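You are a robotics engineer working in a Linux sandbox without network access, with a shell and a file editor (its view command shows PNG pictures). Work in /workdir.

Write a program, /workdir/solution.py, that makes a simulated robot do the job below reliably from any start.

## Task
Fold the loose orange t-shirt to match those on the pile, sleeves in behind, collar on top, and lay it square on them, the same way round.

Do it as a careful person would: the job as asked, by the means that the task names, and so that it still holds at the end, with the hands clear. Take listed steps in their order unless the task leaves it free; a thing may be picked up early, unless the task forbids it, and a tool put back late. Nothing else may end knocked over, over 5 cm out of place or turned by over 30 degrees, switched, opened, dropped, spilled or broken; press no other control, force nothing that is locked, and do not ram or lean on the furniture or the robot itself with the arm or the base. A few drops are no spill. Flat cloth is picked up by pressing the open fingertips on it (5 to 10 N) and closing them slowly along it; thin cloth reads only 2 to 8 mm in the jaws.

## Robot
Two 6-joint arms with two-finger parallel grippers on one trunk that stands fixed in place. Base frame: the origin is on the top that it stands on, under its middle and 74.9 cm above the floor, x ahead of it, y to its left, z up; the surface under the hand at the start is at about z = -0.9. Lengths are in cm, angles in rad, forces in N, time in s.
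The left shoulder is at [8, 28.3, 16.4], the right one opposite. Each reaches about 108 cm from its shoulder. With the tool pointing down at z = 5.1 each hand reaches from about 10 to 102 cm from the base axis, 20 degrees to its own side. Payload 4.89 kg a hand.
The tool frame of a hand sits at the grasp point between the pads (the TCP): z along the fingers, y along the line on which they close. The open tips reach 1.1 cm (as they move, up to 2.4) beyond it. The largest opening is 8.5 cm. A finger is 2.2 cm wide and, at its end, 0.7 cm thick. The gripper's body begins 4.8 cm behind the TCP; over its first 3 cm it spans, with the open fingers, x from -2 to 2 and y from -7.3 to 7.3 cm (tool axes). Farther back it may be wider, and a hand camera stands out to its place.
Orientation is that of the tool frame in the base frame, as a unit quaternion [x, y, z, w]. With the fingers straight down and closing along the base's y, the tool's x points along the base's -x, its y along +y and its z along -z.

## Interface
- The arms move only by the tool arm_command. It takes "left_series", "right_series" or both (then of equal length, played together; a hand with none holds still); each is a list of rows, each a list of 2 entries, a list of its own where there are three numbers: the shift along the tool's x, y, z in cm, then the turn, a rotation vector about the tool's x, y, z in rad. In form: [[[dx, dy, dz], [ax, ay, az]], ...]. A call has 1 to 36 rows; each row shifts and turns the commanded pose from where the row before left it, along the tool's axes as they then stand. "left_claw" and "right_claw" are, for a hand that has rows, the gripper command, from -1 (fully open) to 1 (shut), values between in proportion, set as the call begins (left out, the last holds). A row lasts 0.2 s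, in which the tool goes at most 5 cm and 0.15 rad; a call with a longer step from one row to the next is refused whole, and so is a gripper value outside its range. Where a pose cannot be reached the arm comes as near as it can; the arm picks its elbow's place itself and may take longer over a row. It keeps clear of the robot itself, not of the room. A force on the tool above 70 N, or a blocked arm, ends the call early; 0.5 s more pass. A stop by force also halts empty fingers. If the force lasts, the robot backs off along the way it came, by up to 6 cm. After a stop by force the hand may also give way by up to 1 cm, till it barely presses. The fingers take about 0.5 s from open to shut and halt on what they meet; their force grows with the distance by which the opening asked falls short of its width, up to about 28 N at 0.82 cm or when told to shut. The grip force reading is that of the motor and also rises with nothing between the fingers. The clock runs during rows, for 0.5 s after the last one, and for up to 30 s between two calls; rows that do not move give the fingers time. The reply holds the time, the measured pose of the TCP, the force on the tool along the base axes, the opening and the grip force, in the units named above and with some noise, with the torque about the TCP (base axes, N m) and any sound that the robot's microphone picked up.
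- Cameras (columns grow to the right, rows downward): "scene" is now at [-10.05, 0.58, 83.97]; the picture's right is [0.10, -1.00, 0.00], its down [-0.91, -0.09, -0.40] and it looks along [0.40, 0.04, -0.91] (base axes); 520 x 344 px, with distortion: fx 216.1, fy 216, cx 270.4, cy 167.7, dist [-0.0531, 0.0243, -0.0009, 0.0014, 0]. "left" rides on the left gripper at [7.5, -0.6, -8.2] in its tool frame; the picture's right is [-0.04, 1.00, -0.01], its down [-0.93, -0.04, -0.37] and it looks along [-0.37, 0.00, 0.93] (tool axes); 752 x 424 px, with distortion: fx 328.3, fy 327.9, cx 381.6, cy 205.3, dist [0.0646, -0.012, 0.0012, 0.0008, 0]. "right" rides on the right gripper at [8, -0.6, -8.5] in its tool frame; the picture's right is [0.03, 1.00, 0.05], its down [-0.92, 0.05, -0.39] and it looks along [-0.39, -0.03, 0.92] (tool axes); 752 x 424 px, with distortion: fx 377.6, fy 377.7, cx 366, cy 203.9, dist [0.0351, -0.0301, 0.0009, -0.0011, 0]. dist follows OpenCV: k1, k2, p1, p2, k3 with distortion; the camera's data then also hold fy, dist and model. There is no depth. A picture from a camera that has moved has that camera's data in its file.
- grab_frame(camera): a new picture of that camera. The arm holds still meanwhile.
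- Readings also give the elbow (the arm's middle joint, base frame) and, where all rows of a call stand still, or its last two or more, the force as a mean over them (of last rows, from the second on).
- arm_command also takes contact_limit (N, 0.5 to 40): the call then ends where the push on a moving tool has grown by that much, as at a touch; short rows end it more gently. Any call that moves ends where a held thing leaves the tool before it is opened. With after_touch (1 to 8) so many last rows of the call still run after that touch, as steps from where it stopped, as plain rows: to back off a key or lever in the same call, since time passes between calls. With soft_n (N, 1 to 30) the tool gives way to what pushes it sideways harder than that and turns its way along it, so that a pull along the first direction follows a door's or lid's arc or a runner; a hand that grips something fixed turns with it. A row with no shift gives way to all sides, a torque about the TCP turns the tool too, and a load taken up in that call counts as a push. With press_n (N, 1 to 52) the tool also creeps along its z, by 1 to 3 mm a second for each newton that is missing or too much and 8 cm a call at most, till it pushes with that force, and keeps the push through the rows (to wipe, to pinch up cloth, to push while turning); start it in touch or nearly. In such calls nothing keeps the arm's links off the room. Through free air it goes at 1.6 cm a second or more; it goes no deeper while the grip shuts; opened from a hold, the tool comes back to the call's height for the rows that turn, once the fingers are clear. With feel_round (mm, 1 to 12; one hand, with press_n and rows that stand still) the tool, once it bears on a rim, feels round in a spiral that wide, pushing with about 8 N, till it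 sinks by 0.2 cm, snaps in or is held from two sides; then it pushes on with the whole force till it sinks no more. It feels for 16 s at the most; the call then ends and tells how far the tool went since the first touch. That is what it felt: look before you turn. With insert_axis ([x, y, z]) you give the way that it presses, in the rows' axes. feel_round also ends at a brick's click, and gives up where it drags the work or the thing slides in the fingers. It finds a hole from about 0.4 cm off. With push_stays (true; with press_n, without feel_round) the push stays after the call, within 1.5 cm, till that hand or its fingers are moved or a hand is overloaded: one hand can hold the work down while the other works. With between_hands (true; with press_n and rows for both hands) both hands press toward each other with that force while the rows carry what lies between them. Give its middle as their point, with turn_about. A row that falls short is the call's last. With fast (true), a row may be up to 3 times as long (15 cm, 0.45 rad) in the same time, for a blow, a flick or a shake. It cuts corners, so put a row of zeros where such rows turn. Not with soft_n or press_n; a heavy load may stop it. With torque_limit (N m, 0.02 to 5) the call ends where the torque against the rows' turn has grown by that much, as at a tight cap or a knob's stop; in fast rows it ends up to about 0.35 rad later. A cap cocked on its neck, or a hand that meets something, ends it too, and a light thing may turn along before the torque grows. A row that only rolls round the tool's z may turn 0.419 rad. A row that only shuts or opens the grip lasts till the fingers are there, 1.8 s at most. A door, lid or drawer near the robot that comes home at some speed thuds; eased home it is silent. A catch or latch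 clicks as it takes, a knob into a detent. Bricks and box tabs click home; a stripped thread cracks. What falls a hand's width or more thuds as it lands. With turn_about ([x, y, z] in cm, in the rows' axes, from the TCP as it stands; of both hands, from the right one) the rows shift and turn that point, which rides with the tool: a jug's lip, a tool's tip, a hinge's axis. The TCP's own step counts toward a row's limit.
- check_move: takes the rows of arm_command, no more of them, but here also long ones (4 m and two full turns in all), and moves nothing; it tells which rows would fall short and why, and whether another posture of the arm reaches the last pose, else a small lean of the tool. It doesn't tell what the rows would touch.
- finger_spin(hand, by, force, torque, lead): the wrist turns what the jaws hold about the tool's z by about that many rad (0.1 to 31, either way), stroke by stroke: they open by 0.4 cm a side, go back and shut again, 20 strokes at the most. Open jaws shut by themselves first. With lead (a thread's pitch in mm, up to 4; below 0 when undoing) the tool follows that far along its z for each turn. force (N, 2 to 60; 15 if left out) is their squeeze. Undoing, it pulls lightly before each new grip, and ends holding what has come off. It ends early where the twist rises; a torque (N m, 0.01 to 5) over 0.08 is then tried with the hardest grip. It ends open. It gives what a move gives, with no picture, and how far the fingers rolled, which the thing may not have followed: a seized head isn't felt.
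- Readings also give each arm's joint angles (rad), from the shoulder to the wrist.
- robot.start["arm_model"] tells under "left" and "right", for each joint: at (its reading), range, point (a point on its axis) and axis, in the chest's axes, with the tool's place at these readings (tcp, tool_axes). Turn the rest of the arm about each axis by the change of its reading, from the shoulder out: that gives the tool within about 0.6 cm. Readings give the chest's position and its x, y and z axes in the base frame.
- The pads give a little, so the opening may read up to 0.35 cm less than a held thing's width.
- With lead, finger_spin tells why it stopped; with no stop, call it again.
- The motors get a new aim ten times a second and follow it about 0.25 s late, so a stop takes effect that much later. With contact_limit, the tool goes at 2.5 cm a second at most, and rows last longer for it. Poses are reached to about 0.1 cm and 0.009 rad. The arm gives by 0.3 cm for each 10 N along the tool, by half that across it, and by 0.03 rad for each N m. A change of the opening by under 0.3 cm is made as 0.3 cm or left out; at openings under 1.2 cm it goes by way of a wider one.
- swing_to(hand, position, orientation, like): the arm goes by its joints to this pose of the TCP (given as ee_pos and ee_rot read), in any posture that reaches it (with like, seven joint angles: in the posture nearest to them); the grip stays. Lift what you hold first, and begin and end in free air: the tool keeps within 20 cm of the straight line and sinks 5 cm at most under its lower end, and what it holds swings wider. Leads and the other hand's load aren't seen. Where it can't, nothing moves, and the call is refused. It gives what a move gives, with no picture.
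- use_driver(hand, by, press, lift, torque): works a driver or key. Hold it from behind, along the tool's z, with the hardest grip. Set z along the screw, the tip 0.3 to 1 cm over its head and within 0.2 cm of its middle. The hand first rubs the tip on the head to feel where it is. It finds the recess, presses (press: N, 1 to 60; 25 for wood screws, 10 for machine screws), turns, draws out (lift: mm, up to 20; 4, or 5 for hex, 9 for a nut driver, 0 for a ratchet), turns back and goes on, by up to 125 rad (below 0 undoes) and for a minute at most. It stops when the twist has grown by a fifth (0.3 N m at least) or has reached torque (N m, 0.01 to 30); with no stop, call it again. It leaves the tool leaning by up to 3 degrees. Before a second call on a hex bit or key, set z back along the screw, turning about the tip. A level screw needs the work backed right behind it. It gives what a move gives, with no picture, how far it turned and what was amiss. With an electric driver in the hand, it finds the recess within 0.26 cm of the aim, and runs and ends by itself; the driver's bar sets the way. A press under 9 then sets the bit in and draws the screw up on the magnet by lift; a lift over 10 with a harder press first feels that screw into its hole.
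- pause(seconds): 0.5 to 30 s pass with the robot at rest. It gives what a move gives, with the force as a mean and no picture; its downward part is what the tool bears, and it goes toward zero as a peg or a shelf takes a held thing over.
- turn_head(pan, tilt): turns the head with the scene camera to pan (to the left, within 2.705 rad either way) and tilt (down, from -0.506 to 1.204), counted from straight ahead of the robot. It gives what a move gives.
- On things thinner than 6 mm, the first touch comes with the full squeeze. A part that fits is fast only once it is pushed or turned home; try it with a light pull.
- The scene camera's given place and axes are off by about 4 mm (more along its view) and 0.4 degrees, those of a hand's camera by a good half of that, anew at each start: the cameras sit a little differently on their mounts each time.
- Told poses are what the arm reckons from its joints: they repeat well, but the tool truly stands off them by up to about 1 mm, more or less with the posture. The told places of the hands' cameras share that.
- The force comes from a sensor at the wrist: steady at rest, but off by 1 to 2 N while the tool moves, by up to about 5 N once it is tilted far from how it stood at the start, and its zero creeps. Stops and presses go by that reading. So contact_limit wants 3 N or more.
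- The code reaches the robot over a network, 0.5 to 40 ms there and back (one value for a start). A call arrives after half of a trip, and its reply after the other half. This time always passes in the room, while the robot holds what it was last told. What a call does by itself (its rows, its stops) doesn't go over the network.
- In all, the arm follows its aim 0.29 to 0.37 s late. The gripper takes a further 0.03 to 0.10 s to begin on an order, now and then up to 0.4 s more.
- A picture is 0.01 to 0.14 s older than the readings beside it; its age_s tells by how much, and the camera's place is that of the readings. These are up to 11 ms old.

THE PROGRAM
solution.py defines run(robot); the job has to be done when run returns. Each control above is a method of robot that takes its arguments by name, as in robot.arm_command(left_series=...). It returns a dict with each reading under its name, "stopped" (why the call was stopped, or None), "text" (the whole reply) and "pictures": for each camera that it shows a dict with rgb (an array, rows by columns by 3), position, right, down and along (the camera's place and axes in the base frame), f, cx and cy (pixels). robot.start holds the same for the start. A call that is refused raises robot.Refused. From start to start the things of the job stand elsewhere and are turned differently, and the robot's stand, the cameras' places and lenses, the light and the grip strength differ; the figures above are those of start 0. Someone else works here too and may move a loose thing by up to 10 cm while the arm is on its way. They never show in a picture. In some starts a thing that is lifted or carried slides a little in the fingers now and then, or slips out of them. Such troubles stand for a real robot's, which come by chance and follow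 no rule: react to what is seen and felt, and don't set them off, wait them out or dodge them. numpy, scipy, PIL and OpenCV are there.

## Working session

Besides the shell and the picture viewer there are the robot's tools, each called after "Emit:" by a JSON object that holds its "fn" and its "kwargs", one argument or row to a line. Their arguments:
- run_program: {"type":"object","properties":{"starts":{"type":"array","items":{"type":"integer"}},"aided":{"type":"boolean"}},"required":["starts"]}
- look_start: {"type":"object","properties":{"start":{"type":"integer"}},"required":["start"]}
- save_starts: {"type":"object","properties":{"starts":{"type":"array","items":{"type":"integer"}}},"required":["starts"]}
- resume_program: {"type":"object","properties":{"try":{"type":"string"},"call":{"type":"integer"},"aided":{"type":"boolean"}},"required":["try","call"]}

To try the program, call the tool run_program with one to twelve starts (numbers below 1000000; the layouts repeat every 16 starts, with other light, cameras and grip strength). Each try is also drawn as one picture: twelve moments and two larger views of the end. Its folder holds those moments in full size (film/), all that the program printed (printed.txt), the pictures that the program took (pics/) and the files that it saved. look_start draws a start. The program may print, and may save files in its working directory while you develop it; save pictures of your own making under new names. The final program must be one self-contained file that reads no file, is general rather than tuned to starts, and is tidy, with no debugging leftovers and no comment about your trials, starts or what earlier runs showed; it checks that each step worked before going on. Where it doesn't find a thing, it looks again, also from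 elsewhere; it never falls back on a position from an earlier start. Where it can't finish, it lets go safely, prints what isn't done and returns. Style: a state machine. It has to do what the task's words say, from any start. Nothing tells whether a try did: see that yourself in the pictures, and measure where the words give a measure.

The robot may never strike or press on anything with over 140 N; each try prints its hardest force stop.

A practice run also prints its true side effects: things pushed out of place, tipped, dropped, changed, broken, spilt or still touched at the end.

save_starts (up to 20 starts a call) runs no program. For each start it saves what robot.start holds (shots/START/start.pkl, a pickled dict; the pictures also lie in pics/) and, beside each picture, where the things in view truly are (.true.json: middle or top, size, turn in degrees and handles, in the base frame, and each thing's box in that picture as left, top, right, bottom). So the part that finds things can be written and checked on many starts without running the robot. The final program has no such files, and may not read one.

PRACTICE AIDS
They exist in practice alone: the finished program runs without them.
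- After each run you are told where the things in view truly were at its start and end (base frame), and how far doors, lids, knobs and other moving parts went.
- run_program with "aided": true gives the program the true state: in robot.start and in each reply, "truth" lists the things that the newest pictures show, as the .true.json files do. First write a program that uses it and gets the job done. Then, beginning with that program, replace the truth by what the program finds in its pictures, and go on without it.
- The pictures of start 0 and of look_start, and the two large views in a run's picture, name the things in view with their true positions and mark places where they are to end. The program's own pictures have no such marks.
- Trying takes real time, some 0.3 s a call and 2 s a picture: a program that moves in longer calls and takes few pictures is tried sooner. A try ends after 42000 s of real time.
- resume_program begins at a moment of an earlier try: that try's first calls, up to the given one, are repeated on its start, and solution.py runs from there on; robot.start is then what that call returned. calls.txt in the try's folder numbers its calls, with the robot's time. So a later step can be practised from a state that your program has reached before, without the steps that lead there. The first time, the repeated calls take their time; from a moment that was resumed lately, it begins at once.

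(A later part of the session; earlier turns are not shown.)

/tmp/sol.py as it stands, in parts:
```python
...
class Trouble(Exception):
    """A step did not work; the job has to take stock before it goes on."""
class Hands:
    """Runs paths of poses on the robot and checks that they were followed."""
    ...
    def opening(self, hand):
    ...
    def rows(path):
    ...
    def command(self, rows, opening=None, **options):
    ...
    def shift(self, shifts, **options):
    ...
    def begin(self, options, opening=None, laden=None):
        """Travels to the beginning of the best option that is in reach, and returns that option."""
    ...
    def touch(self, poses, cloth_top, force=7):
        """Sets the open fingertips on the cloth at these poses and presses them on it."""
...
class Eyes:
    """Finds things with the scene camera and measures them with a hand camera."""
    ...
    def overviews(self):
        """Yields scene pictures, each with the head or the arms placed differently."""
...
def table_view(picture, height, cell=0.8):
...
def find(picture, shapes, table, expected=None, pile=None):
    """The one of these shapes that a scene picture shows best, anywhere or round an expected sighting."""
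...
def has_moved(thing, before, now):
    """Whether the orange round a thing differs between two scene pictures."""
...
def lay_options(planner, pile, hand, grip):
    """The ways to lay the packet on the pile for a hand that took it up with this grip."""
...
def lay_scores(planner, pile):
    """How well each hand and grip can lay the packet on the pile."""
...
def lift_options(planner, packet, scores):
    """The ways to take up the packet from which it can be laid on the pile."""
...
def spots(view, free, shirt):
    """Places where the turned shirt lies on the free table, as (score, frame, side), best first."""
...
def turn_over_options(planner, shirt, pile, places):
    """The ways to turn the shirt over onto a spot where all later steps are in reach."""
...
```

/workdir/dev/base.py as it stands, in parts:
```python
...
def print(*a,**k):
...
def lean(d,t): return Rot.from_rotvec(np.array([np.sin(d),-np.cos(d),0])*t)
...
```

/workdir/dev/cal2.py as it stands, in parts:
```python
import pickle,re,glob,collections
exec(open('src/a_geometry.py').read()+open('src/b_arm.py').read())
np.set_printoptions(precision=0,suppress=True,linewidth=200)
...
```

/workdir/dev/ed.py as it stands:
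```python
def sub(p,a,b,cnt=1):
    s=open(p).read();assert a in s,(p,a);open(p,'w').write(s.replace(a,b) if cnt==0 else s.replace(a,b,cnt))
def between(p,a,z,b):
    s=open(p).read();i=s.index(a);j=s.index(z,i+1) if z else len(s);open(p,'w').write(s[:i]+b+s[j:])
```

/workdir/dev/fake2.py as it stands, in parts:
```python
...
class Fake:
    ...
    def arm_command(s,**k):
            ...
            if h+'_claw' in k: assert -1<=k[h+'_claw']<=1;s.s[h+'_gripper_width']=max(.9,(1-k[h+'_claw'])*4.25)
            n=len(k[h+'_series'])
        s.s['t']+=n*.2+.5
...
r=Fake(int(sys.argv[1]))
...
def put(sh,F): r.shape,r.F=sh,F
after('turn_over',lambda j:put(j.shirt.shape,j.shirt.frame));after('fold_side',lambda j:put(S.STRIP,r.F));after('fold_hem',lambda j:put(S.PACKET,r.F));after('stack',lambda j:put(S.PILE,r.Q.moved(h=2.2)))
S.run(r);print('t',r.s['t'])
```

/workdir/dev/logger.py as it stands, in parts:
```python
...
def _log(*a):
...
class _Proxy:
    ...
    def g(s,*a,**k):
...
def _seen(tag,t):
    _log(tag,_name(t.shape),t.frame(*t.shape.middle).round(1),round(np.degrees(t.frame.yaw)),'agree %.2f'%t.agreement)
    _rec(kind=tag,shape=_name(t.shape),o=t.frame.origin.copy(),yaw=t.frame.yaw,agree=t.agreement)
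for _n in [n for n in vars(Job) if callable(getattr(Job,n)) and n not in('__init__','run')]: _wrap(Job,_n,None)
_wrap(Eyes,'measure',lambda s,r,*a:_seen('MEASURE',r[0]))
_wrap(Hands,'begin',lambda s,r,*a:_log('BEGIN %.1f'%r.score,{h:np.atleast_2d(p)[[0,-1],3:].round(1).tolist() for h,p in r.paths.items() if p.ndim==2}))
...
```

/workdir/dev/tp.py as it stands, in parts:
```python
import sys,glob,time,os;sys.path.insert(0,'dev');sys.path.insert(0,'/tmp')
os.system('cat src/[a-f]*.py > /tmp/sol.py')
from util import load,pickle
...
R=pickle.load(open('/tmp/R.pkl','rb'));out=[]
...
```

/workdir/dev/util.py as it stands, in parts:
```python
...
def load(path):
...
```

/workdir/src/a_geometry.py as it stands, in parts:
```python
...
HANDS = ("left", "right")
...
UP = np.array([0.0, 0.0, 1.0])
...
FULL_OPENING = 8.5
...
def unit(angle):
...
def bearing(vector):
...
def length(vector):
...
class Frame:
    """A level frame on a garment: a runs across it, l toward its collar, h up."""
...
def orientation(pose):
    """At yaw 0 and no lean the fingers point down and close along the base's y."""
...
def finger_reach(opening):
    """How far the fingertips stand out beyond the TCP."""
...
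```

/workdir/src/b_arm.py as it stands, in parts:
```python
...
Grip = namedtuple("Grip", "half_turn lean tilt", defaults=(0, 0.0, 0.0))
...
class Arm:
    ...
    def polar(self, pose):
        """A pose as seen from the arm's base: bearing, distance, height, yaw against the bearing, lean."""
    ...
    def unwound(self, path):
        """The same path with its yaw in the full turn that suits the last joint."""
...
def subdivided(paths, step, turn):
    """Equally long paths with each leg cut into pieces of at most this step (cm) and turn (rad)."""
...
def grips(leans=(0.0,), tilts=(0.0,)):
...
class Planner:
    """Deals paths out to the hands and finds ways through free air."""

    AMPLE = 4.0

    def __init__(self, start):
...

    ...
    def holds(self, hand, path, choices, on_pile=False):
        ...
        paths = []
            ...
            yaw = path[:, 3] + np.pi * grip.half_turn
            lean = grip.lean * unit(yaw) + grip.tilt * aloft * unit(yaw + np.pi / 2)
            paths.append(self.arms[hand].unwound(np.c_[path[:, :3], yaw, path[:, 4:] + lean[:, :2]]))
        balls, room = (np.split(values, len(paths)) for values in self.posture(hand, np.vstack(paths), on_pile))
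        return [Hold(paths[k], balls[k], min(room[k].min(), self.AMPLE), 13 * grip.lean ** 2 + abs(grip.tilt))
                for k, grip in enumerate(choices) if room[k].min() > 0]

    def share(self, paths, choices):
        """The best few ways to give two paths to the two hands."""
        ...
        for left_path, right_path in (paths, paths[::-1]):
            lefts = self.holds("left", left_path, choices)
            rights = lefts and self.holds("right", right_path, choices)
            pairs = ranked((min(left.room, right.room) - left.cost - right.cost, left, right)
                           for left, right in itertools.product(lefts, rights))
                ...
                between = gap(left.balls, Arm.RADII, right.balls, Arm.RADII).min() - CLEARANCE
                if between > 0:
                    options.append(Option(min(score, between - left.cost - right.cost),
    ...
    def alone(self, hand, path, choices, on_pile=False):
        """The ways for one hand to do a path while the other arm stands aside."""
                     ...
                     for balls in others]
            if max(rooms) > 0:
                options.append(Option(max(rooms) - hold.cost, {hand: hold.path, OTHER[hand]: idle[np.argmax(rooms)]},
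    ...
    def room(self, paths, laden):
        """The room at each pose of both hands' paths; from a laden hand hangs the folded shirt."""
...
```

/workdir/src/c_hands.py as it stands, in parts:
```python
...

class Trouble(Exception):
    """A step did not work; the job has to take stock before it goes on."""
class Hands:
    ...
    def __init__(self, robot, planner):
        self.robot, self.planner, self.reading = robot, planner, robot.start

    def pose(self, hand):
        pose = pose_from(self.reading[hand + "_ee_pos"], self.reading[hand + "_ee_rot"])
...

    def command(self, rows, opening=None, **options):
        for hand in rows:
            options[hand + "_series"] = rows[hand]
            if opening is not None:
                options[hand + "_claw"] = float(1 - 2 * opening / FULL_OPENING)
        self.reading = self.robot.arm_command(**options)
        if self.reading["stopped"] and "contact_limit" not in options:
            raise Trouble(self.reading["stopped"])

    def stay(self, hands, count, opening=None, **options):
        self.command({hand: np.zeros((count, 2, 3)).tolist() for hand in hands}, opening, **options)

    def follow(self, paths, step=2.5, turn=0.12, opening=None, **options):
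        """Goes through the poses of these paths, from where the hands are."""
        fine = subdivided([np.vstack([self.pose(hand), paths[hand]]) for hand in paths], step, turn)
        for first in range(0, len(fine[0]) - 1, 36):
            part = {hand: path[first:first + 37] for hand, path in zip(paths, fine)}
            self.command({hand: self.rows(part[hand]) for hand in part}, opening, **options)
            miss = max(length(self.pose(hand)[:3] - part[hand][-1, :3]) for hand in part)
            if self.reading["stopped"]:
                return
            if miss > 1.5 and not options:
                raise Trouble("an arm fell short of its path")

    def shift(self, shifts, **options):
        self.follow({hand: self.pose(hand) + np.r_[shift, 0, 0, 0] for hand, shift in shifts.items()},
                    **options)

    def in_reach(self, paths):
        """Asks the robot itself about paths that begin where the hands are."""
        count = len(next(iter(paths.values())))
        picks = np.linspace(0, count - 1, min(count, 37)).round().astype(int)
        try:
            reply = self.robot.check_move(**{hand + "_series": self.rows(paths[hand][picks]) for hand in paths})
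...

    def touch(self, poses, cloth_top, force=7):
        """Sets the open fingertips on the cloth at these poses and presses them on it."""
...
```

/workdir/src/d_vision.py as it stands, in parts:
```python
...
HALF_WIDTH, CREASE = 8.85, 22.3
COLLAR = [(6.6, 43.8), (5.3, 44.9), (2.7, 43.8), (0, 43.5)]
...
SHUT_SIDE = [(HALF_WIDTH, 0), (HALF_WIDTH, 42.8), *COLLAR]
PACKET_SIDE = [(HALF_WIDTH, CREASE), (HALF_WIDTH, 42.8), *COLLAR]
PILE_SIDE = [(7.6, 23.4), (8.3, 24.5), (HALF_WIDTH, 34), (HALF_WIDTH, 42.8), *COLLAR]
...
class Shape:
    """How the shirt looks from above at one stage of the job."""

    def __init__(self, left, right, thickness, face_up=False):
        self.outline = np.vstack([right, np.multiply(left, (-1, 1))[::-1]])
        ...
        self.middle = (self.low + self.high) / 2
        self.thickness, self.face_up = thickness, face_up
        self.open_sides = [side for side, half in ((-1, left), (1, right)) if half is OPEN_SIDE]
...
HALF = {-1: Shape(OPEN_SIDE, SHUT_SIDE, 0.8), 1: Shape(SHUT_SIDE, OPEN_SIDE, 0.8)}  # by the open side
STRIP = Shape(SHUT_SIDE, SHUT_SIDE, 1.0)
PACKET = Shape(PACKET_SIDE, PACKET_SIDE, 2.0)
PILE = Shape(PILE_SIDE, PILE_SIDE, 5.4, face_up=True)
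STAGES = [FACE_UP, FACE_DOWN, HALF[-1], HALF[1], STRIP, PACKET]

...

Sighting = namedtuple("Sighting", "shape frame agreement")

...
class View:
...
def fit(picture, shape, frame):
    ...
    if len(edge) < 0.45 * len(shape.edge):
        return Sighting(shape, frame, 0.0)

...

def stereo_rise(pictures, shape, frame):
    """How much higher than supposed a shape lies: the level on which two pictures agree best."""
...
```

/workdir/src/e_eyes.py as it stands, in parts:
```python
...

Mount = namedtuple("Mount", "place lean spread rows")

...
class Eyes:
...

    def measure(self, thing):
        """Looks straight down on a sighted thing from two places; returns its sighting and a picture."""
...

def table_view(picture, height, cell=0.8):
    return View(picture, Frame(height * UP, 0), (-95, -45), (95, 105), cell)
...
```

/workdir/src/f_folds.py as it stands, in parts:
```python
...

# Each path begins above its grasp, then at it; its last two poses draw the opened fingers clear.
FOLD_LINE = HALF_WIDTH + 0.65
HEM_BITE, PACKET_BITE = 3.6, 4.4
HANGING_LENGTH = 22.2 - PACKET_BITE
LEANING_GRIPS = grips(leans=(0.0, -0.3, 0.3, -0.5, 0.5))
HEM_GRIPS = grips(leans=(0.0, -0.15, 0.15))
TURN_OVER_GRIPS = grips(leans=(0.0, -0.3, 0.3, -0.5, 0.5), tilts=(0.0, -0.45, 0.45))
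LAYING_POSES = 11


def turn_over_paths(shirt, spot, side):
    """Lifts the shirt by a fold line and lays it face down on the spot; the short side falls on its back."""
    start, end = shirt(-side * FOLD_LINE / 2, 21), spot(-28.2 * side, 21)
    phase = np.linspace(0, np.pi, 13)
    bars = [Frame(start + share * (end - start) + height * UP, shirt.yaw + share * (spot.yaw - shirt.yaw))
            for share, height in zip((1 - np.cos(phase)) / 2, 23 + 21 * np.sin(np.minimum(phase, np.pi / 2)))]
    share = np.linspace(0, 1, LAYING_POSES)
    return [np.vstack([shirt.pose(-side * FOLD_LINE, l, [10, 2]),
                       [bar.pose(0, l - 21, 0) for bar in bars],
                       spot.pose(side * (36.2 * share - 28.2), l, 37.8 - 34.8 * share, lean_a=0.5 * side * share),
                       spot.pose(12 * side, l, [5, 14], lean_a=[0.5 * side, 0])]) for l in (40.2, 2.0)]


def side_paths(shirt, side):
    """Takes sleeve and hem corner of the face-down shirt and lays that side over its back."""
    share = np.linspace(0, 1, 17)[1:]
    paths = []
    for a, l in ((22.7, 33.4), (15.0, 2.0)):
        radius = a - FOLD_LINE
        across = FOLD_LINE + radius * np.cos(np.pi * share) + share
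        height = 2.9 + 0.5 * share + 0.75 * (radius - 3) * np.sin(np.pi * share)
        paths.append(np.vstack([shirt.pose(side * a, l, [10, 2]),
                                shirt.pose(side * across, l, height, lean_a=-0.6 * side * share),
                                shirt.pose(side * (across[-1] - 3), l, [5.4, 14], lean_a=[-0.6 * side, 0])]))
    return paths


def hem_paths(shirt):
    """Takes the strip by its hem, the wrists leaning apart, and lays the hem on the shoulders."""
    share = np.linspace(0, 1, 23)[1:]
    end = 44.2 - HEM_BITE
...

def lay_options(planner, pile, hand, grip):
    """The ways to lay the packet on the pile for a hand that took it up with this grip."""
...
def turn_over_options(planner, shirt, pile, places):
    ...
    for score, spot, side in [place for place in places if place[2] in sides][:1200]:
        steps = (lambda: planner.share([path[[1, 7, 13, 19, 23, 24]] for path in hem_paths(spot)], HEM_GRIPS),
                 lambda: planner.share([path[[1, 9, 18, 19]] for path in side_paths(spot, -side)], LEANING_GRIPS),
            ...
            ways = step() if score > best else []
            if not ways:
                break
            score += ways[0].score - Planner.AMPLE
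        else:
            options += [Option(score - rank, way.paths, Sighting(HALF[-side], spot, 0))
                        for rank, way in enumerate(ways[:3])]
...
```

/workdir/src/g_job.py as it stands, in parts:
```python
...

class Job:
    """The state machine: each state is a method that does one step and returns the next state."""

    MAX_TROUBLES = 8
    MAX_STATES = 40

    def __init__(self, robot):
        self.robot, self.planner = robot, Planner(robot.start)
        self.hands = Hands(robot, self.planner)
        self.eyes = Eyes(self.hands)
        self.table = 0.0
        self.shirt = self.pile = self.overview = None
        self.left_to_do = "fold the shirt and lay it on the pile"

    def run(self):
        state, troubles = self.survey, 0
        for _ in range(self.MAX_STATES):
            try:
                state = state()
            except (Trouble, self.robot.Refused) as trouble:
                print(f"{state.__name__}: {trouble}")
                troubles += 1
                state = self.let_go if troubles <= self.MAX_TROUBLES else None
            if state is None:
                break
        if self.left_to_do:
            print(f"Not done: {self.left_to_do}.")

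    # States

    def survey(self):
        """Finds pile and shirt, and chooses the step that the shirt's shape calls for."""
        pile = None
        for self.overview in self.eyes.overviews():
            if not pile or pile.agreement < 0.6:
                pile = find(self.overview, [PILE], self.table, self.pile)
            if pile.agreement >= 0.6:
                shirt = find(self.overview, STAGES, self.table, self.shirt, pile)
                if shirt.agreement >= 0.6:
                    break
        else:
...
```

```bash
cd /workdir; cp -r src /tmp/src015; cat > /tmp/e.py <<'E'
import sys;sys.path.insert(0,'dev')
from ed import *
B,C,D,E_,F,G=('src/'+n+'.py' for n in 'b_arm c_hands d_vision e_eyes f_folds g_job'.split())
# planner
sub(B,"    AMPLE = 4.0\n","    # Room (cm) beyond AMPLE earns nothing; down to TIGHT the robot's own check has the last word.\n    AMPLE, TIGHT = 4.0, -1.5\n")
sub(B,"""            lean = grip.lean * unit(yaw) + grip.tilt * aloft * unit(yaw + np.pi / 2)
            paths.append(self.arms[hand].unwound(np.c_[path[:, :3], yaw, path[:, 4:] + lean[:, :2]]))
""","""            lean = grip.lean * unit(yaw) + grip.tilt * aloft * unit(yaw + np.pi / 2)
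            place = path[:, :3] + finger_reach(0) * lean
            paths.append(self.arms[hand].unwound(np.c_[place, yaw, path[:, 4:] + lean[:, :2]]))
""")
sub(B,"if room[k].min() > 0]","if room[k].min() > self.TIGHT]")
sub(B,"def share(self, paths, choices):","def share(self, paths, choices, on_pile=False):")
sub(B,'left_path, choices)','left_path, choices, on_pile)')
sub(B,'right_path, choices)\n','right_path, choices, on_pile)\n')
sub(B,"if between > 0:","if between > self.TIGHT:")
sub(B,"if max(rooms) > 0:","if max(rooms) > self.TIGHT:")
# hands
sub(C,"""        self.robot, self.planner, self.reading = robot, planner, robot.start
""","""        self.robot, self.planner, self.reading = robot, planner, robot.start
        self.holding, self.trail = [], []  # the hands that hold cloth, and both hands' poses since the grasp
""")
between(C,"    def command(","    def shift(",'''    def command(self, rows, opening=None, **options):
        for hand in rows:
            options[hand + "_series"] = rows[hand]
            if opening is not None:
                options[hand + "_claw"] = float(1 - 2 * opening / FULL_OPENING)
        self.reading = self.robot.arm_command(**options)
        if opening:
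            self.holding = []

    def stay(self, hands, count, opening=None, **options):
        self.command({hand: np.zeros((count, 2, 3)).tolist() for hand in hands}, opening, **options)
        if self.reading["stopped"]:
            raise Trouble(self.reading["stopped"])

    def follow(self, paths, step=2.5, turn=0.12, opening=None, **options):
        """Goes through the poses of these paths, from where the hands are."""
        both = [np.vstack(np.broadcast_arrays(*(np.atleast_2d(path) for path in (
            paths.get(hand, self.pose(hand)), *paths.values())))[:1]) for hand in HANDS]
        fine = np.stack(subdivided([np.vstack([self.pose(hand), path]) for hand, path in zip(HANDS, both)],
                                   step, turn), 1)
        for first in range(0, len(fine) - 1, 36):
            leg = fine[first:first + 37]
            self.command({hand: self.rows(leg[:, HANDS.index(hand)]) for hand in paths}, opening, **options)
            misses = length((leg - [self.pose(hand) for hand in HANDS])[..., :3]).max(1)
            self.trail += list(leg[:misses.argmin()])
            if self.reading["stopped"] and "contact_limit" not in options:
                raise Trouble(self.reading["stopped"])
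            if misses[-1] > 1.5 and not options:
                raise Trouble("an arm fell short of its path")
            if any(self.opening(hand) < EMPTY_JAWS for hand in self.holding):
                raise Trouble("the cloth slipped out of the jaws")

''')
sub(C,'''        both = [np.vstack(np.broadcast_arrays(*(np.atleast_2d(path) for path in (
            paths.get(hand, self.pose(hand)), *paths.values())))[:1]) for hand in HANDS]
''','''        both = np.broadcast_arrays(*(paths.get(hand, self.pose(hand)) for hand in HANDS))
''')
sub(C,"class Trouble(","EMPTY_JAWS = 0.05\n\n\nclass Trouble(")
between(C,"    def touch(",None,'''    def touch(self, poses, force=7):
        """Sets the open fingertips where those of the shut hand are at these poses, and presses them on."""
        near, low = {}, {}
        for hand, pose in poses.items():
            back = np.r_[orientation(pose).apply(-UP), 0, 0, 0]
            low[hand] = pose + back * (0.3 + finger_reach(self.opening(hand)) - finger_reach(0))
            near[hand] = low[hand] + 1.7 * back
        self.follow(near)
        self.follow(low, step=0.5, contact_limit=6)
        for _ in range(6):
            self.stay(poses, 5, press_n=force)
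            if min(self.reading[hand + "_force"][2] for hand in poses) > 0.65 * force:
                return
        raise Trouble("the fingers feel nothing under them")

    def pinch(self, hands, least):
        """Shuts the pressing fingers along the cloth."""
        self.stay(hands, 1, opening=0, press_n=7)
        self.take_hold(hands, least)

    def scoop(self, poses, least):
        """Shuts the pressing fingers on an edge while going to these poses, so the inner finger stays put."""
        openings = np.linspace(self.opening(next(iter(poses))), 1.3, 6)
        steps = {hand: (pose - self.pose(hand)) / 5 for hand, pose in poses.items()}
        for before, after in zip(openings, openings[1:]):
            goals = {}
            for hand, step in steps.items():
                pose = self.pose(hand)
                goals[hand] = pose + step
                goals[hand][2] = pose[2] + tip_depth(pose + step, after) - tip_depth(pose, before)
            self.follow(goals, opening=after, press_n=6)
        self.take_hold(poses, least)

    def take_hold(self, hands, least):
        self.shift(dict.fromkeys(hands, 0.5 * UP), opening=0)
        self.holding, self.trail = list(hands), []
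        if min(map(self.opening, hands)) < least:
            raise Trouble("the jaws hold too little cloth")

    def put_back(self):
        """Takes held cloth back the way it came, lets go of it and draws the hands clear."""
        held = any(self.opening(hand) > EMPTY_JAWS for hand in self.holding)
        self.holding = []
        if held and self.trail:
            self.follow(dict(zip(HANDS, np.swapaxes(self.trail[::-1], 0, 1))), step=3)
        for hand in HANDS:
            self.stay([hand], 2, opening=min(max(self.opening(hand), 4), FULL_OPENING))
        self.shift({hand: max(18 - self.pose(hand)[2], 0) * UP for hand in HANDS})
''')
open('src/a_geometry.py','a').write('''

def tip_depth(pose, opening):
    """How far the lower fingertip lies under the TCP."""
    return abs(orientation(pose).as_matrix()[2]) @ (1.1, opening / 2 + 0.7, finger_reach(opening))
''')
# vision
sub(D,"PACKET_SIDE = [(HALF_WIDTH, CREASE), (HALF_WIDTH, 42.8), *COLLAR]","PACKET_SIDE = [(HALF_WIDTH, CREASE), (HALF_WIDTH, 43.5)]")
sub(D,"""def __init__(self, left, right, thickness, face_up=False):""","""def __init__(self, left, right, thickness, face_up=False, fixed_size=True):""")
sub(D,"self.thickness, self.face_up = thickness, face_up","self.thickness, self.face_up, self.fixed_size = thickness, face_up, fixed_size")
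sub(D,"SHUT_SIDE, 1.0)","SHUT_SIDE, 1.0, fixed_size=False)")
sub(D,"PACKET_SIDE, 2.0)","PACKET_SIDE, 1.6, fixed_size=False)")
sub(D,"STAGES =","STACK = Shape(PILE_SIDE, PILE_SIDE, 7.4, face_up=True, fixed_size=False)\nSTAGES =")
sub(D,'Sighting = namedtuple("Sighting", "shape frame agreement")','''# The stretch tells how much wider and longer than its shape a thing is.
Sighting = namedtuple("Sighting", "shape frame agreement stretch", defaults=(0.0, (0.0, 0.0)))''')
between(D,"        return Sighting(shape, frame, 0.0)","def stereo_rise",'''        return Sighting(shape, frame)
    growth = (edge - (0, shape.low[1])) / (shape.high - shape.low) * (not shape.fixed_size)

    def misses(change):
        moved = view.frame.moved(*change[:2], turn=change[2] / 30)
        return np.r_[view.at(distance, moved(*(edge + growth * change[3:]).T)), change[3:]]

    change, limit = np.zeros(5), np.array([np.inf, np.inf, np.inf, 3.5, 3.5])
    for scale in (1.5, 0.4):
        change = least_squares(misses, change, bounds=(-limit, limit), loss="cauchy", f_scale=scale).x
    return Sighting(shape, frame.moved(*change[:2], turn=change[2] / 30), np.mean(abs(misses(change)) < 1.2),
                    change[3:])


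''')
between(E_,"    def measure(","def table_view",'''    def look_down(self, thing, offsets):
        """Pictures taken straight down on a sighted thing, from these offsets beside its middle."""
        shape, options = thing.shape, []
        corners = thing.frame(*shape.outline.T, shape.thickness)
        for (hand, mount), turn in itertools.product(self.mounts.items(), np.arange(12) * np.pi / 6):
            frame = thing.frame.moved(*shape.middle, shape.thickness, turn)
            needed = ((abs(frame.local(corners)[:, :2]).max(0) + (8, 3.5)) / mount.spread).max()
            for height in {min(needed, 64), min(needed, 54)}:
                path = frame.pose(offsets, 0, height, lean_l=mount.lean)
                path[:, :3] -= orientation(path).apply(mount.place)
                for option in self.planner.alone(hand, path, [Grip()]):
                    twist = abs(self.planner.arms[hand].polar(option.paths[hand][0])[3])
                    options.append(option._replace(score=option.score - (2 * needed - height) / 5 - twist / 4))
        _, paths, hand = self.hands.begin(options, FULL_OPENING)
        pictures = []
        for pose in paths[hand]:
            self.hands.follow({hand: [pose, pose]})
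            pictures.append(self.picture(hand))
        return pictures

    def measure(self, thing, level_known):
        """A closer sighting of a thing; a second picture gives its level, unless that is known."""
        pictures = self.look_down(thing, [0] if level_known else [-8, 0])
        rise = 0 if level_known else stereo_rise(pictures, thing.shape, thing.frame)
        sighting = fit(pictures[-1], thing.shape, thing.frame.moved(h=rise))
        if sighting.agreement < LEAST_AGREEMENT:
            raise Trouble("the hand camera does not show what the scene camera found")
        return sighting


''')
sub(E_,'Mount = namedtuple','LEAST_AGREEMENT = 0.55\nMount = namedtuple')
# folds
between(F,"# Each path begins","def lay_options",'''# Each path begins above its grasp, then at it; its last two poses draw the opened fingers clear.
ON_CLOTH = 2.6
FOLD_LINE = HALF_WIDTH + 0.65
HEM_BITE, PACKET_BITE = 3.6, 4.4
HANGING_LENGTH = 18.6
LEANING_GRIPS = grips(leans=(0.0, -0.3, 0.3, -0.5, 0.5))
HEM_GRIPS = grips(leans=(0.0, -0.15, 0.15))
TURN_OVER_GRIPS = grips(leans=(0.0, -0.3, 0.3, -0.5, 0.5), tilts=(0.0, -0.45, 0.45))
LAYING_POSES = 11
SLEEVE_GRASP, ARC, SCOOP_LEAN, LAY_START, LAY_END, BULGE = (24.4, 33.4), 1.0, (0.15, 0.15), 42.6, 25.0, 1.0


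def caught_places(shirt, pile):
    """The places on the shirt's edge that reach into the pile."""
    local = pile.frame.local(shirt.frame(*shirt.shape.edge.T))[:, :2]
    return shirt.shape.edge[((local > PILE.low + 1) & (local < PILE.high - 1)).all(1)]


def pull_clear_paths(shirt, pile):
    """Holds the pile down and draws the shirt out of it by the edge across from the caught part."""
    caught, middle, edge = caught_places(shirt, pile), shirt.shape.middle, shirt.shape.edge
    away = (middle - caught.mean(0)) / length(middle - caught.mean(0))
    ahead = (edge - middle) @ away
    grasp = edge[np.argmax(ahead - 3 * length(edge - middle - ahead[:, None] * away))] - 2.5 * away
    pull = np.ptp(caught @ away) + 8
    places = grasp + np.outer([0, 0, 0.2, 1, 1, 1], pull * away)
    hold = np.clip(pile.frame.local(shirt.frame(*caught.mean(0)))[:2], PILE.low + 8, PILE.high - 8)
    return [shirt.frame.pose(*places.T, [10, ON_CLOTH, 3.8, 3.8, 6, 14], bearing(away)),
            pile.frame.pose(*hold, PILE.thickness + np.array([8, 2.4, 2.4, 2.4, 6, 10]))]


def turn_over_paths(shirt, spot, side):
    """Lifts the shirt by a fold line and lays it face down on the spot; the short side falls on its back."""
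    start, end = shirt(-side * FOLD_LINE / 2, 21), spot(-30 * side, 21)
    phase = np.linspace(0, np.pi, 13)
    bars = [Frame(start + share * (end - start) + height * UP, shirt.yaw + share * (spot.yaw - shirt.yaw))
            for share, height in zip((1 - np.cos(phase)) / 2, 23 + 21 * np.sin(np.minimum(phase, np.pi / 2)))]
    share = np.linspace(0, 1, LAYING_POSES)
    return [np.vstack([shirt.pose(-side * FOLD_LINE, l, [10, ON_CLOTH]),
                       [bar.pose(0, l - 21, 0) for bar in bars],
                       spot.pose(side * (39 * share - 30), l, 37.8 - 34.8 * share, lean_a=0.5 * side * share),
                       spot.pose(13 * side, l, [5, 14], lean_a=[0.5 * side, 0])]) for l in (40.2, 2.0)]


def side_paths(shirt, side):
    """Takes sleeve and hem corner of the face-down shirt and lays that side over its back."""
    share = np.linspace(0, 1, 17)[1:]
    paths = []
    for a, l in (SLEEVE_GRASP, (15.0, 2.0)):
        radius = a - FOLD_LINE
        across = FOLD_LINE + radius * np.cos(np.pi * share) + share
        height = 2.9 + 0.5 * share + (0.75 * radius + 2.25 * (ARC - 1)) * np.sin(np.pi * share)
        paths.append(np.vstack([shirt.pose(side * a, l, [10, ON_CLOTH]),
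                                shirt.pose(side * across, l, height, lean_a=-0.6 * side * share),
                                shirt.pose(side * (across[-1] - 3), l, [5.4, 14], lean_a=[-0.6 * side, 0])]))
    return paths


def hem_paths(shirt, stretch=0.0, tilt=0.5):
    """Takes the strip by its hem, the wrists leaning apart, and lays the hem on the shoulders."""
    share = np.linspace(0, 1, 23)
    end = 44.2 + stretch - HEM_BITE
    along = HEM_BITE - 0.3 + (end - HEM_BITE) * (1 - np.cos(np.pi * share)) / 2
    height = 3.2 + 1.3 * share + 12.5 * np.sin(np.pi * share)
    return [np.vstack([shirt.pose(5.9 * side, HEM_BITE / 2 - 0.7, [10, ON_CLOTH + 0.4], np.pi / 2, 0.3 * side, -0.08),
                       shirt.pose(5.9 * side, along, height, np.pi / 2, 0.3 * side, (tilt + 0.1) * share - 0.1),
                       shirt.pose(5.9 * side, end + 4.5, [6, 14], np.pi / 2, 0.3 * side, [tilt, 0])])
            for side in (-1, 1)]


def lift_path(packet):
    """Takes the packet by its crease and peels it off the table till it hangs."""
    rise = np.linspace(0, 1, 4)
    return np.vstack([packet.pose(0, CREASE + PACKET_BITE / 2 - 0.85 - 1.8 * SCOOP_LEAN[0], [10, ON_CLOTH + 3.7 * SCOOP_LEAN[0]], np.pi / 2, lean_l=-SCOOP_LEAN[0]),
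                      packet.pose(0, CREASE + PACKET_BITE - 0.65 - 2 * SCOOP_LEAN[1] + (HANGING_LENGTH - 1.5) * np.r_[rise, 1],
                                  3.4 + np.r_[HANGING_LENGTH * rise, HANGING_LENGTH + 8], np.pi / 2, lean_l=-SCOOP_LEAN[1] * np.r_[1 - rise, 0])])


def lay_path(pile, tilt):
    """Lays the hanging packet on the pile, collar end first. The last three poses let go of it."""
    def by_lower_finger(l, h, lean, opening):
        reach, half = finger_reach(opening), opening / 2 + 0.7
        return pile.pose(0, l - reach * np.sin(lean) + half * np.cos(lean),
                         PILE.thickness + h + reach * np.cos(lean) + half * np.sin(lean), np.pi / 2, lean_l=-lean)

    clear = 2.9 - 4.2 * np.sin(tilt)
    down = np.linspace((LAY_START, HANGING_LENGTH + 0.5, 0), (LAY_END, max(clear, 1.15), tilt), 7)
    down += np.outer(np.sin(np.linspace(0, np.pi, 7)), (-BULGE, BULGE, 0))
    release = [(LAY_END - 1.05 + 2.4 * tilt, clear, tilt), (20.0, clear + 0.2, tilt), (19.0, 10, 0)]
    return np.array([by_lower_finger(LAY_START + 0.7, HANGING_LENGTH + 3, 0, 0.9)]
                    + [by_lower_finger(*point, 0.9) for point in down]
                    + [by_lower_finger(*point, 3.5) for point in release])


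''')
sub(F,"path[[1, 7, 13, 19, 23, 24]]","path[[1, 8, 14, 20, 24, 25]]")
sub(F,"Sighting(HALF[-side], spot, 0)","Sighting(HALF[-side], spot)")
sub(F,"""            if not ways:
                break
            score += ways[0].score - Planner.AMPLE
""","""            if not ways:
                break
            lack = Planner.AMPLE - ways[0].score
            score -= lack + lack ** 2 / 4
""")
between(G,"class Job",None,'''class Job:
    """The state machine: each state is a method that does one step and returns the next state."""

    MAX_TROUBLES = 8
    MAX_STATES = 45

    def __init__(self, robot):
        self.robot, self.planner = robot, Planner(robot.start)
        self.hands = Hands(robot, self.planner)
        self.eyes = Eyes(self.hands)
        self.table = 0.0
        self.shirt = self.pile = self.overview = self.carrier = None
        self.left_to_do = "fold the shirt and lay it on the pile"

    def run(self):
        state, troubles = self.survey, 0
        for count in itertools.count():
            try:
                state = state()
            except (Trouble, self.robot.Refused) as trouble:
                print(f"{state.__name__}: {trouble}")
                troubles += 1
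                state = self.let_go if troubles <= self.MAX_TROUBLES + 2 else None
            spent = troubles >= self.MAX_TROUBLES or count >= self.MAX_STATES
            if state is None or (spent and state == self.survey):
                break
        print(f"Not done: {self.left_to_do}." if self.left_to_do else "The shirt lies folded on the pile.")

    # States

    def survey(self):
        """Finds pile and shirt, and chooses the step that the shirt's shape calls for."""
        pile = None
        for self.overview in self.eyes.overviews():
            if not pile or pile.agreement < LEAST_AGREEMENT:
                pile = find(self.overview, [PILE], self.table, self.pile)
            if pile.agreement >= LEAST_AGREEMENT:
                shirt = find(self.overview, STAGES, self.table, self.shirt, pile)
                if shirt.agreement >= LEAST_AGREEMENT:
                    break
        else:
            self.shirt = self.pile = None
            raise Trouble("the pile and a flat or folded shirt are not both to be seen")
        self.pile = self.planner.pile = pile
        self.shirt = self.eyes.measure(shirt, level_known=shirt.shape is not FACE_UP)
        self.table = self.shirt.frame.origin[2]
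        if len(caught_places(self.shirt, self.pile)):
            return self.pull_clear
        steps = {FACE_UP: self.turn_over, STRIP: self.fold_hem, PACKET: self.take_up}
        return steps.get(self.shirt.shape, self.fold_side)

    def pull_clear(self):
        options = self.planner.share(pull_clear_paths(self.shirt, self.pile), LEANING_GRIPS, on_pile=True)
        paths = self.reach_for(options, opening=6).paths
        puller, holder = sorted(paths, key=lambda hand: paths[hand][1, 2])
        self.hands.pinch([puller], least=0.15)
        self.hands.stay([holder], 8, press_n=15, push_stays=True)
        self.hands.follow({puller: paths[puller][2:-2]}, step=1.2)
        self.hands.stay([puller], 1, opening=5)
        self.hands.follow(part(paths, -2, None))
        return self.survey

    def turn_over(self):
        view = table_view(self.overview, self.table)
        free = free_table(view, self.shirt, self.pile, [arm.base for arm in self.planner.arms.values()])
        options = turn_over_options(self.planner, self.shirt.frame, self.pile.frame,
                                    spots(view, free, self.shirt.frame))
        _, paths, result = self.reach_for(options, opening=6)
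        self.hands.pinch(HANDS, least=0.15)
        self.hands.follow(part(paths, 2, -LAYING_POSES - 1), step=3)
        self.hands.stay(HANDS, 4)
        self.hands.follow(part(paths, -LAYING_POSES - 1, -2), step=2.6)
        self.release(paths, opening=2.5)
        self.shirt = result
        return self.survey

    def fold_side(self):
        options = [option for side in self.shirt.shape.open_sides
                   for option in self.planner.share(side_paths(self.shirt.frame, side), LEANING_GRIPS)]
        paths = self.reach_for(options, opening=4).paths
        self.hands.pinch(HANDS, least=0.08)
        self.hands.follow(part(paths, 2, -2), step=3)
        self.release(paths, opening=2.5)
        return self.survey

    def fold_hem(self):
        options = [option._replace(score=option.score + 5 * tilt) for tilt in (0.5, 0.25, 0.0) for option
                   in self.planner.share(hem_paths(self.shirt.frame, self.shirt.stretch[1], tilt), HEM_GRIPS)]
        paths = self.reach_for(options, opening=HEM_BITE + 1.7).paths
        self.hands.scoop({hand: path[2] for hand, path in paths.items()}, least=0.15)
        self.hands.follow(part(paths, 3, -2), step=2.8)
        self.release(paths, opening=3)
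        return self.survey

    def take_up(self):
        self.left_to_do = "lay the folded shirt on the pile"
        self.pile = self.planner.pile = self.eyes.measure(self.pile, level_known=False)
        options = lift_options(self.planner, self.shirt.frame, lay_scores(self.planner, self.pile.frame))
        _, paths, self.carrier = self.reach_for(options, opening=PACKET_BITE + 1.7)
        hand, _ = self.carrier
        self.hands.scoop({hand: paths[hand][2]}, least=0.3)
        self.hands.follow({hand: paths[hand][3:]}, step=2.1)
        return self.lay_down

    def lay_down(self):
        hand, grip = self.carrier
        path = self.hands.begin(lay_options(self.planner, self.pile.frame, hand, grip), laden=hand).paths[hand]
        self.hands.stay([hand], 3)
        if has_moved(self.pile, self.overview, self.eyes.picture("scene", laden=hand)):
            raise Trouble("the pile has been moved")
        self.hands.follow({hand: path[1:-3]}, step=2.1)
        self.hands.follow({hand: path[-3]}, opening=3.5)
        self.hands.follow({hand: path[-2:]}, step=1.4)
        return self.smooth

    def smooth(self):
        pats = self.pile.frame.pose(0, [25.7, 30.7, 36.7, 40.7], STACK.thickness + 1.6)
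        _, paths, hand = self.hands.begin([option for hand in HANDS for option in self.planner.alone(
            hand, np.vstack([pats[0] + RAISE, pats]), LEANING_GRIPS, on_pile=True)], 8.4)
        for pose in paths[hand][1:]:
            self.hands.follow({hand: pose + RAISE})
            self.hands.touch({hand: pose}, force=6)
            self.hands.follow({hand: pose + RAISE})
        return self.inspect

    def inspect(self):
        self.eyes.measure(self.pile._replace(shape=STACK), level_known=True)
        next(self.eyes.overviews())
        self.left_to_do = None

    def let_go(self):
        self.hands.put_back()
        return self.survey

    # Steps that the states share

    def reach_for(self, options, opening):
        """Sets the fingers on the shirt for the best option in reach, and makes sure that it still lies there."""
        option = self.hands.begin(options, opening)
        self.hands.touch({hand: path[1] for hand, path in option.paths.items() if path.ndim == 2})
        picture = self.eyes.picture("scene")
        if any(has_moved(thing, self.overview, picture) for thing in (self.shirt, self.pile)):
            raise Trouble("the shirt or the pile has been moved")
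        return option

    def release(self, paths, opening):
        self.hands.stay(paths, 1, opening)
        self.hands.follow(part(paths, -2, None), step=1.7)


RAISE = np.array([0, 0, 3.5, 0, 0, 0])


def part(paths, first, last):
    return {hand: path[first:last] for hand, path in paths.items()}


def run(robot):
    Job(robot).run()
''')
E
python /tmp/e.py; grep -n "GRIP" runs/015_start*/log.txt | sed 's/runs.015_start//; s/.log.txt:[0-9]*:\[ *[0-9]*\]//' | awk '{k=$1; $1=""; $2=""; a[k]=a[k] $0} END {for (k in a) print k, a[k]}' | sort -n
```

```text
0   [(0.52, 2.05), (0.39, 2.12)]  [(0.36, 2.07), (0.31, 2.01)]
1   [(0.43, 2.45), (0.36, 2.49)]  [(0.25, 2.64), (0.22, 2.6)]  [(0.29, 3.11), (0.25, 3.3)]  [(0.5, 3.08)]
2   [(0.4, 2.6), (0.35, 2.71)]  [(0.24, 2.62), (0.35, 2.54)]  [(0.53, 2.83), (0.44, 2.93)]  [(0.84, 3.26)]
3   [(0.52, 2.52), (0.32, 2.28)]  [(0.2, 2.32), (0.0, 3.18)]
4   [(0.43, 2.8), (0.43, 2.91)]  [(0.32, 2.89), (0.32, 2.81)]  [(0.4, 3.04), (0.43, 3.0)]  [(0.76, 3.34)]
6   [(0.59, 3.12), (0.43, 2.9)]  [(0.31, 2.97), (0.37, 2.83)]  [(0.4, 3.38), (0.47, 3.34)]  [(0.59, 3.37)]
7   [(0.4, 2.88), (0.43, 2.98)]  [(0.28, 2.79), (0.28, 2.88)]  [(0.4, 3.09), (0.37, 3.34)]  [(0.81, 3.51)]
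8   [(0.44, 1.96), (0.36, 1.84)]  [(0.24, 2.04), (0.24, 2.14)]  [(0.28, 2.5), (0.24, 2.96)]  [(0.36, 3.44)]
10   [(0.46, 2.48), (0.53, 2.27)]  [(0.23, 2.32), (0.3, 2.33)]  [(0.65, 2.51), (0.42, 2.58)]  [(0.68, 2.83)]
11   [(0.63, 2.18), (0.36, 2.27)]  [(0.33, 2.06), (0.33, 2.19)]  [(0.75, 2.47), (0.6, 2.38)]  [(0.63, 2.79)]
13   [(0.48, 2.81), (0.31, 2.75)]  [(0.36, 2.82), (0.36, 2.72)]  [(0.45, 3.09), (0.48, 2.96)]  [(0.64, 3.46)]
15   [(0.51, 2.81), (0.48, 3.03)]  [(0.32, 2.8), (0.35, 2.83)]  [(0.61, 3.15), (0.4, 3.1)]  [(0.51, 3.3)]
```

```bash
cd /workdir; cat > /tmp/e.py <<'E'
import sys;sys.path.insert(0,'dev')
from ed import *
L='dev/logger.py'
sub(L,"_seen('MEASURE',r[0])","_seen('MEASURE',r)")
sub(L,"'agree %.2f'%t.agreement)","'agree %.2f'%t.agreement,np.round(t.stretch,1))")
sub(L,"agree=t.agreement)","agree=t.agreement,stretch=t.stretch)")
sub(L,"""def run(robot):
    try: Job""","""_look=Eyes.look_down
Eyes.look_down=lambda s,t,o:_look(s,t,[-8,0])
def _stack_look(s):
    t=s.pile._replace(shape=STACK);_seen('MEASURE',fit(s.eyes.look_down(t,0)[-1],STACK,t.frame))
def _variant(k): pass
def run(robot):
    p=robot.start.get('pictures',{}).get('scene');k=p and KEY.get((p['f'],p['cx']));_variant(k)
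    try: Job""")
sub('dev/fake2.py',"after('stack',lambda j:put(S.PILE,r.Q.moved(h=2.2)))","after('lay_down',lambda j:put(S.PILE,r.Q.moved(h=2.2)));after('pull_clear',lambda j:put(S.FACE_UP,r.F.moved(a=-9,l=-4)))")
sub('dev/fake2.py',"            n=len(k[h+'_series'])","            n=len(k[h+'_series']);s.s[h+'_force']=[0,0,k.get('press_n',0)]")
E
python /tmp/e.py
cat > dev/mk.py <<'E'
"""mk.py [variant file]: development build"""
import sys,glob,pickle
K={}
for f in glob.glob('shots/*/start.pkl'):
    d=pickle.load(open(f,'rb'));K[d['pictures']['scene']['f'],d['pictures']['scene']['cx']]=int(f.split('/')[1])
s=''.join(open(f).read() for f in sorted(glob.glob('src/*.py'))+['dev/logger.py'])+f'\nKEY={K}\n'
for f in sys.argv[1:]: s+=open(f).read()
open('solution.py','w').write(s)
E
cat > dev/v16.py <<'E'
_smooth=Job.smooth
def smooth(s): _stack_look(s);return _smooth(s)
Job.smooth=smooth
def inspect(s): _stack_look(s);s.left_to_do=None
Job.inspect=inspect
Job.MAX_TROUBLES=3
def _variant(k):
    V={0:'A',3:'A',9:'A',1:'B',4:'B',14:'B',2:'C',8:'C',12:'C',5:'D',6:'D',7:'D'}.get(k,'A');_log('VARIANT',V);g=globals()
    if V=='B': g.update(SCOOP_LEAN=(.15,.5),HANGING_LENGTH=18)
    if V=='C': g.update(SCOOP_LEAN=(.12,.3),HANGING_LENGTH=16.8,PACKET_BITE=6.7,LAY_END=26.8)
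    if V=='D':
        g.update(SCOOP_LEAN=(.15,.35),HANGING_LENGTH=17.5,PACKET_BITE=5,LAY_END=25.3,LAY_START=42)
        st=[0];lp,yp,tu=lift_path,lay_path,Job.take_up
        def take_up(s): st[0]=s.shirt.stretch[1];return tu(s)
        Job.take_up=take_up
        g.update(lift_path=lambda F:lp(F.moved(l=65.8+st[0],turn=np.pi)),lay_path=lambda F,t:yp(F.moved(l=66.8,turn=np.pi),t))
E
python dev/mk.py dev/v16.py; ls /tmp/R.pkl; python -c "
import pickle;print(list(pickle.load(open('/tmp/R.pkl','rb'))))"; time python dev/fake2.py 3; grep -E "STATE|BEGIN|MEASURE|CRASH|Error|File" /tmp/fake/log.txt | cut -c1-200; sed -i 's/src\/\[a-f\]/src\/[a-f]/' dev/tp.py; python dev/tp.py
```

```text
/tmp/R.pkl
[0, 1, 3, 4, 6, 7, 10, 11, 12, 13, 14, 15]
The shirt lies folded on the pile.
t 197.50000000000006
[   0] STATE survey
[   1] BEGIN -8.2 {'left': [[-0.2, 0.2, -0.0], [-0.2, 0.2, -0.0]]}
[   3] MEASURE FACE_UP [36.  18.6  1.2] 350 agree 0.98 [0. 0.]
[   3] STATE pull_clear
[   3] STATE reach_for
[   3] BEGIN 2.8 {'left': [[0.2, 0.3, 0.1], [0.2, 0.3, 0.1]], 'right': [[0.2, 0.0, 0.0], [0.2, 0.0, 0.0]]}
[   3] STATE survey
[   3] BEGIN -8.1 {'left': [[-0.2, 0.2, -0.0], [-0.2, 0.2, -0.0]]}
[   4] MEASURE FACE_UP [33.7 28.2  0.7] 350 agree 1.00 [0. 0.]
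[   4] STATE turn_over
[   9] STATE reach_for
[   9] BEGIN -29.7 {'left': [[-0.2, 0.5, -0.1], [-1.6, -0.0, -0.5]], 'right': [[-0.2, 0.0, 0.0], [-1.6, 0.0, 0.0]]}
[   9] STATE release
[   9] STATE survey
[  10] BEGIN -5.8 {'left': [[-0.0, 0.2, -0.0], [-0.0, 0.2, -0.0]]}
[  10] MEASURE HALF+ [47.5 19.6  0.7] 270 agree 1.00 [0. 0.]
[  10] STATE fold_side
[  10] STATE reach_for
[  10] BEGIN 2.8 {'left': [[-1.6, 0.0, 0.0], [-1.6, 0.0, 0.0]], 'right': [[-1.6, -0.0, -0.3], [-1.6, -0.0, -0.3]]}
[  10] STATE release
[  10] STATE survey
[  10] BEGIN -2.3 {'left': [[-0.0, 0.2, -0.0], [-0.0, 0.2, -0.0]]}
[  10] MEASURE STRIP [55.9 19.7  0.7] 270 agree 1.00 [0.3 0.2]
[  10] STATE fold_hem
[  10] STATE reach_for
[  10] BEGIN 1.8 {'left': [[-0.0, 0.3, 0.1], [-0.0, 0.3, -0.0]], 'right': [[-0.0, -0.4, 0.1], [-0.0, -0.4, 0.0]]}
[  10] STATE release
[  10] STATE survey
[  11] BEGIN -1.9 {'left': [[-0.0, 0.2, -0.0], [-0.0, 0.2, -0.0]]}
[  11] MEASURE PACKET [56.   9.2  0.7] 270 agree 1.00 [0.2 0.2]
[  11] STATE take_up
[  11] BEGIN -1.8 {'left': [[-1.3, 0.0, -0.2], [-1.3, 0.0, -0.2]]}
[  11] MEASURE PILE [ 34.6 -13.5   0.4] 15 agree 1.00 [0. 0.]
[  11] STATE reach_for
[  11] BEGIN 4.0 {'left': [[-0.0, 0.0, 0.1], [-0.0, 0.0, 0.0]]}
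[  11] STATE lay_down
[  11] BEGIN 4.0 {'left': [[-1.3, 0.0, 0.0], [-1.3, 0.0, 0.0]]}
[  11] BEGIN -1.8 {'left': [[-1.3, 0.0, -0.2], [-1.3, 0.0, -0.2]]}
[  11] MEASURE STACK [ 34.7 -13.5   0.4] 15 agree 1.00 [-0.1 -0. ]
[  11] STATE smooth
[  11] BEGIN 4.0 {'left': [[0.3, 0.0, 0.0], [0.3, 0.0, 0.0]]}
[  11] BEGIN -1.8 {'left': [[-1.3, 0.0, -0.2], [-1.3, 0.0, -0.2]]}
[  11] MEASURE STACK [ 34.7 -13.5   0.4] 15 agree 1.00 [-0.1 -0. ]
0 380 4.4s right (0, 0.0, 0.0) 4.0 tilt 0.6 score -6.7 side -1 [2.4, 2.3, 1.9, 4.0]
1 802 6.1s right (1, 0.0, 0.0) -0.4 tilt 0.1 score -3.2 side -1 [3.5, 4.0, 0.9, -0.4]
3 383 2.6s left (0, 0.0, 0.0) 4.0 tilt 0.6 score -9.7 side -1 [2.3, 2.8, -0.4, 4.0]
4 85 1.1s right (0, 0.0, 0.0) 3.2 tilt 0.45 score -8.8 side 1 [1.5, 1.5, 2.8, 3.2]
6 838 5.1s left (0, 0.0, 0.0) 1.5 tilt 0.3 score -0.5 side -1 [2.4, 4.0, 1.8, 1.5]
7 1544 9.7s left (0, 0.0, 0.0) 4.0 tilt 0.6 score -0.7 side -1 [2.5, 4.0, 1.9, 4.0]
10 1528 9.5s left (0, 0.0, 0.0) 4.0 tilt 0.6 score 1.5 side 1 [2.7, 4.0, 3.0, 4.0]
11 1284 7.1s right (1, -0.3, 0.0) 0.0 tilt 0.32 score 1.0 side -1 [3.7, 4.0, 3.3, 0.0]
12 826 6.0s right (1, 0.0, 0.0) 3.2 tilt 0.45 score -3.0 side -1 [2.3, 4.0, 0.8, 3.2]
13 1465 10.8s right (1, 0.0, 0.0) 4.0 tilt 0.6 score -0.8 side -1 [2.2, 4.0, 2.0, 4.0]
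14 1433 9.7s left (0, 0.0, 0.0) 3.6 tilt 0.6 score -0.7 side 1 [1.7, 4.0, 3.0, 3.6]
15 1364 12.5s left (0, 0.0, 0.0) 4.0 tilt 0.6 score -8.3 side -1 [0.4, 4.0, 1.0, 4.0]
real	0m11.735s
user	0m11.126s
sys	0m0.704s
```

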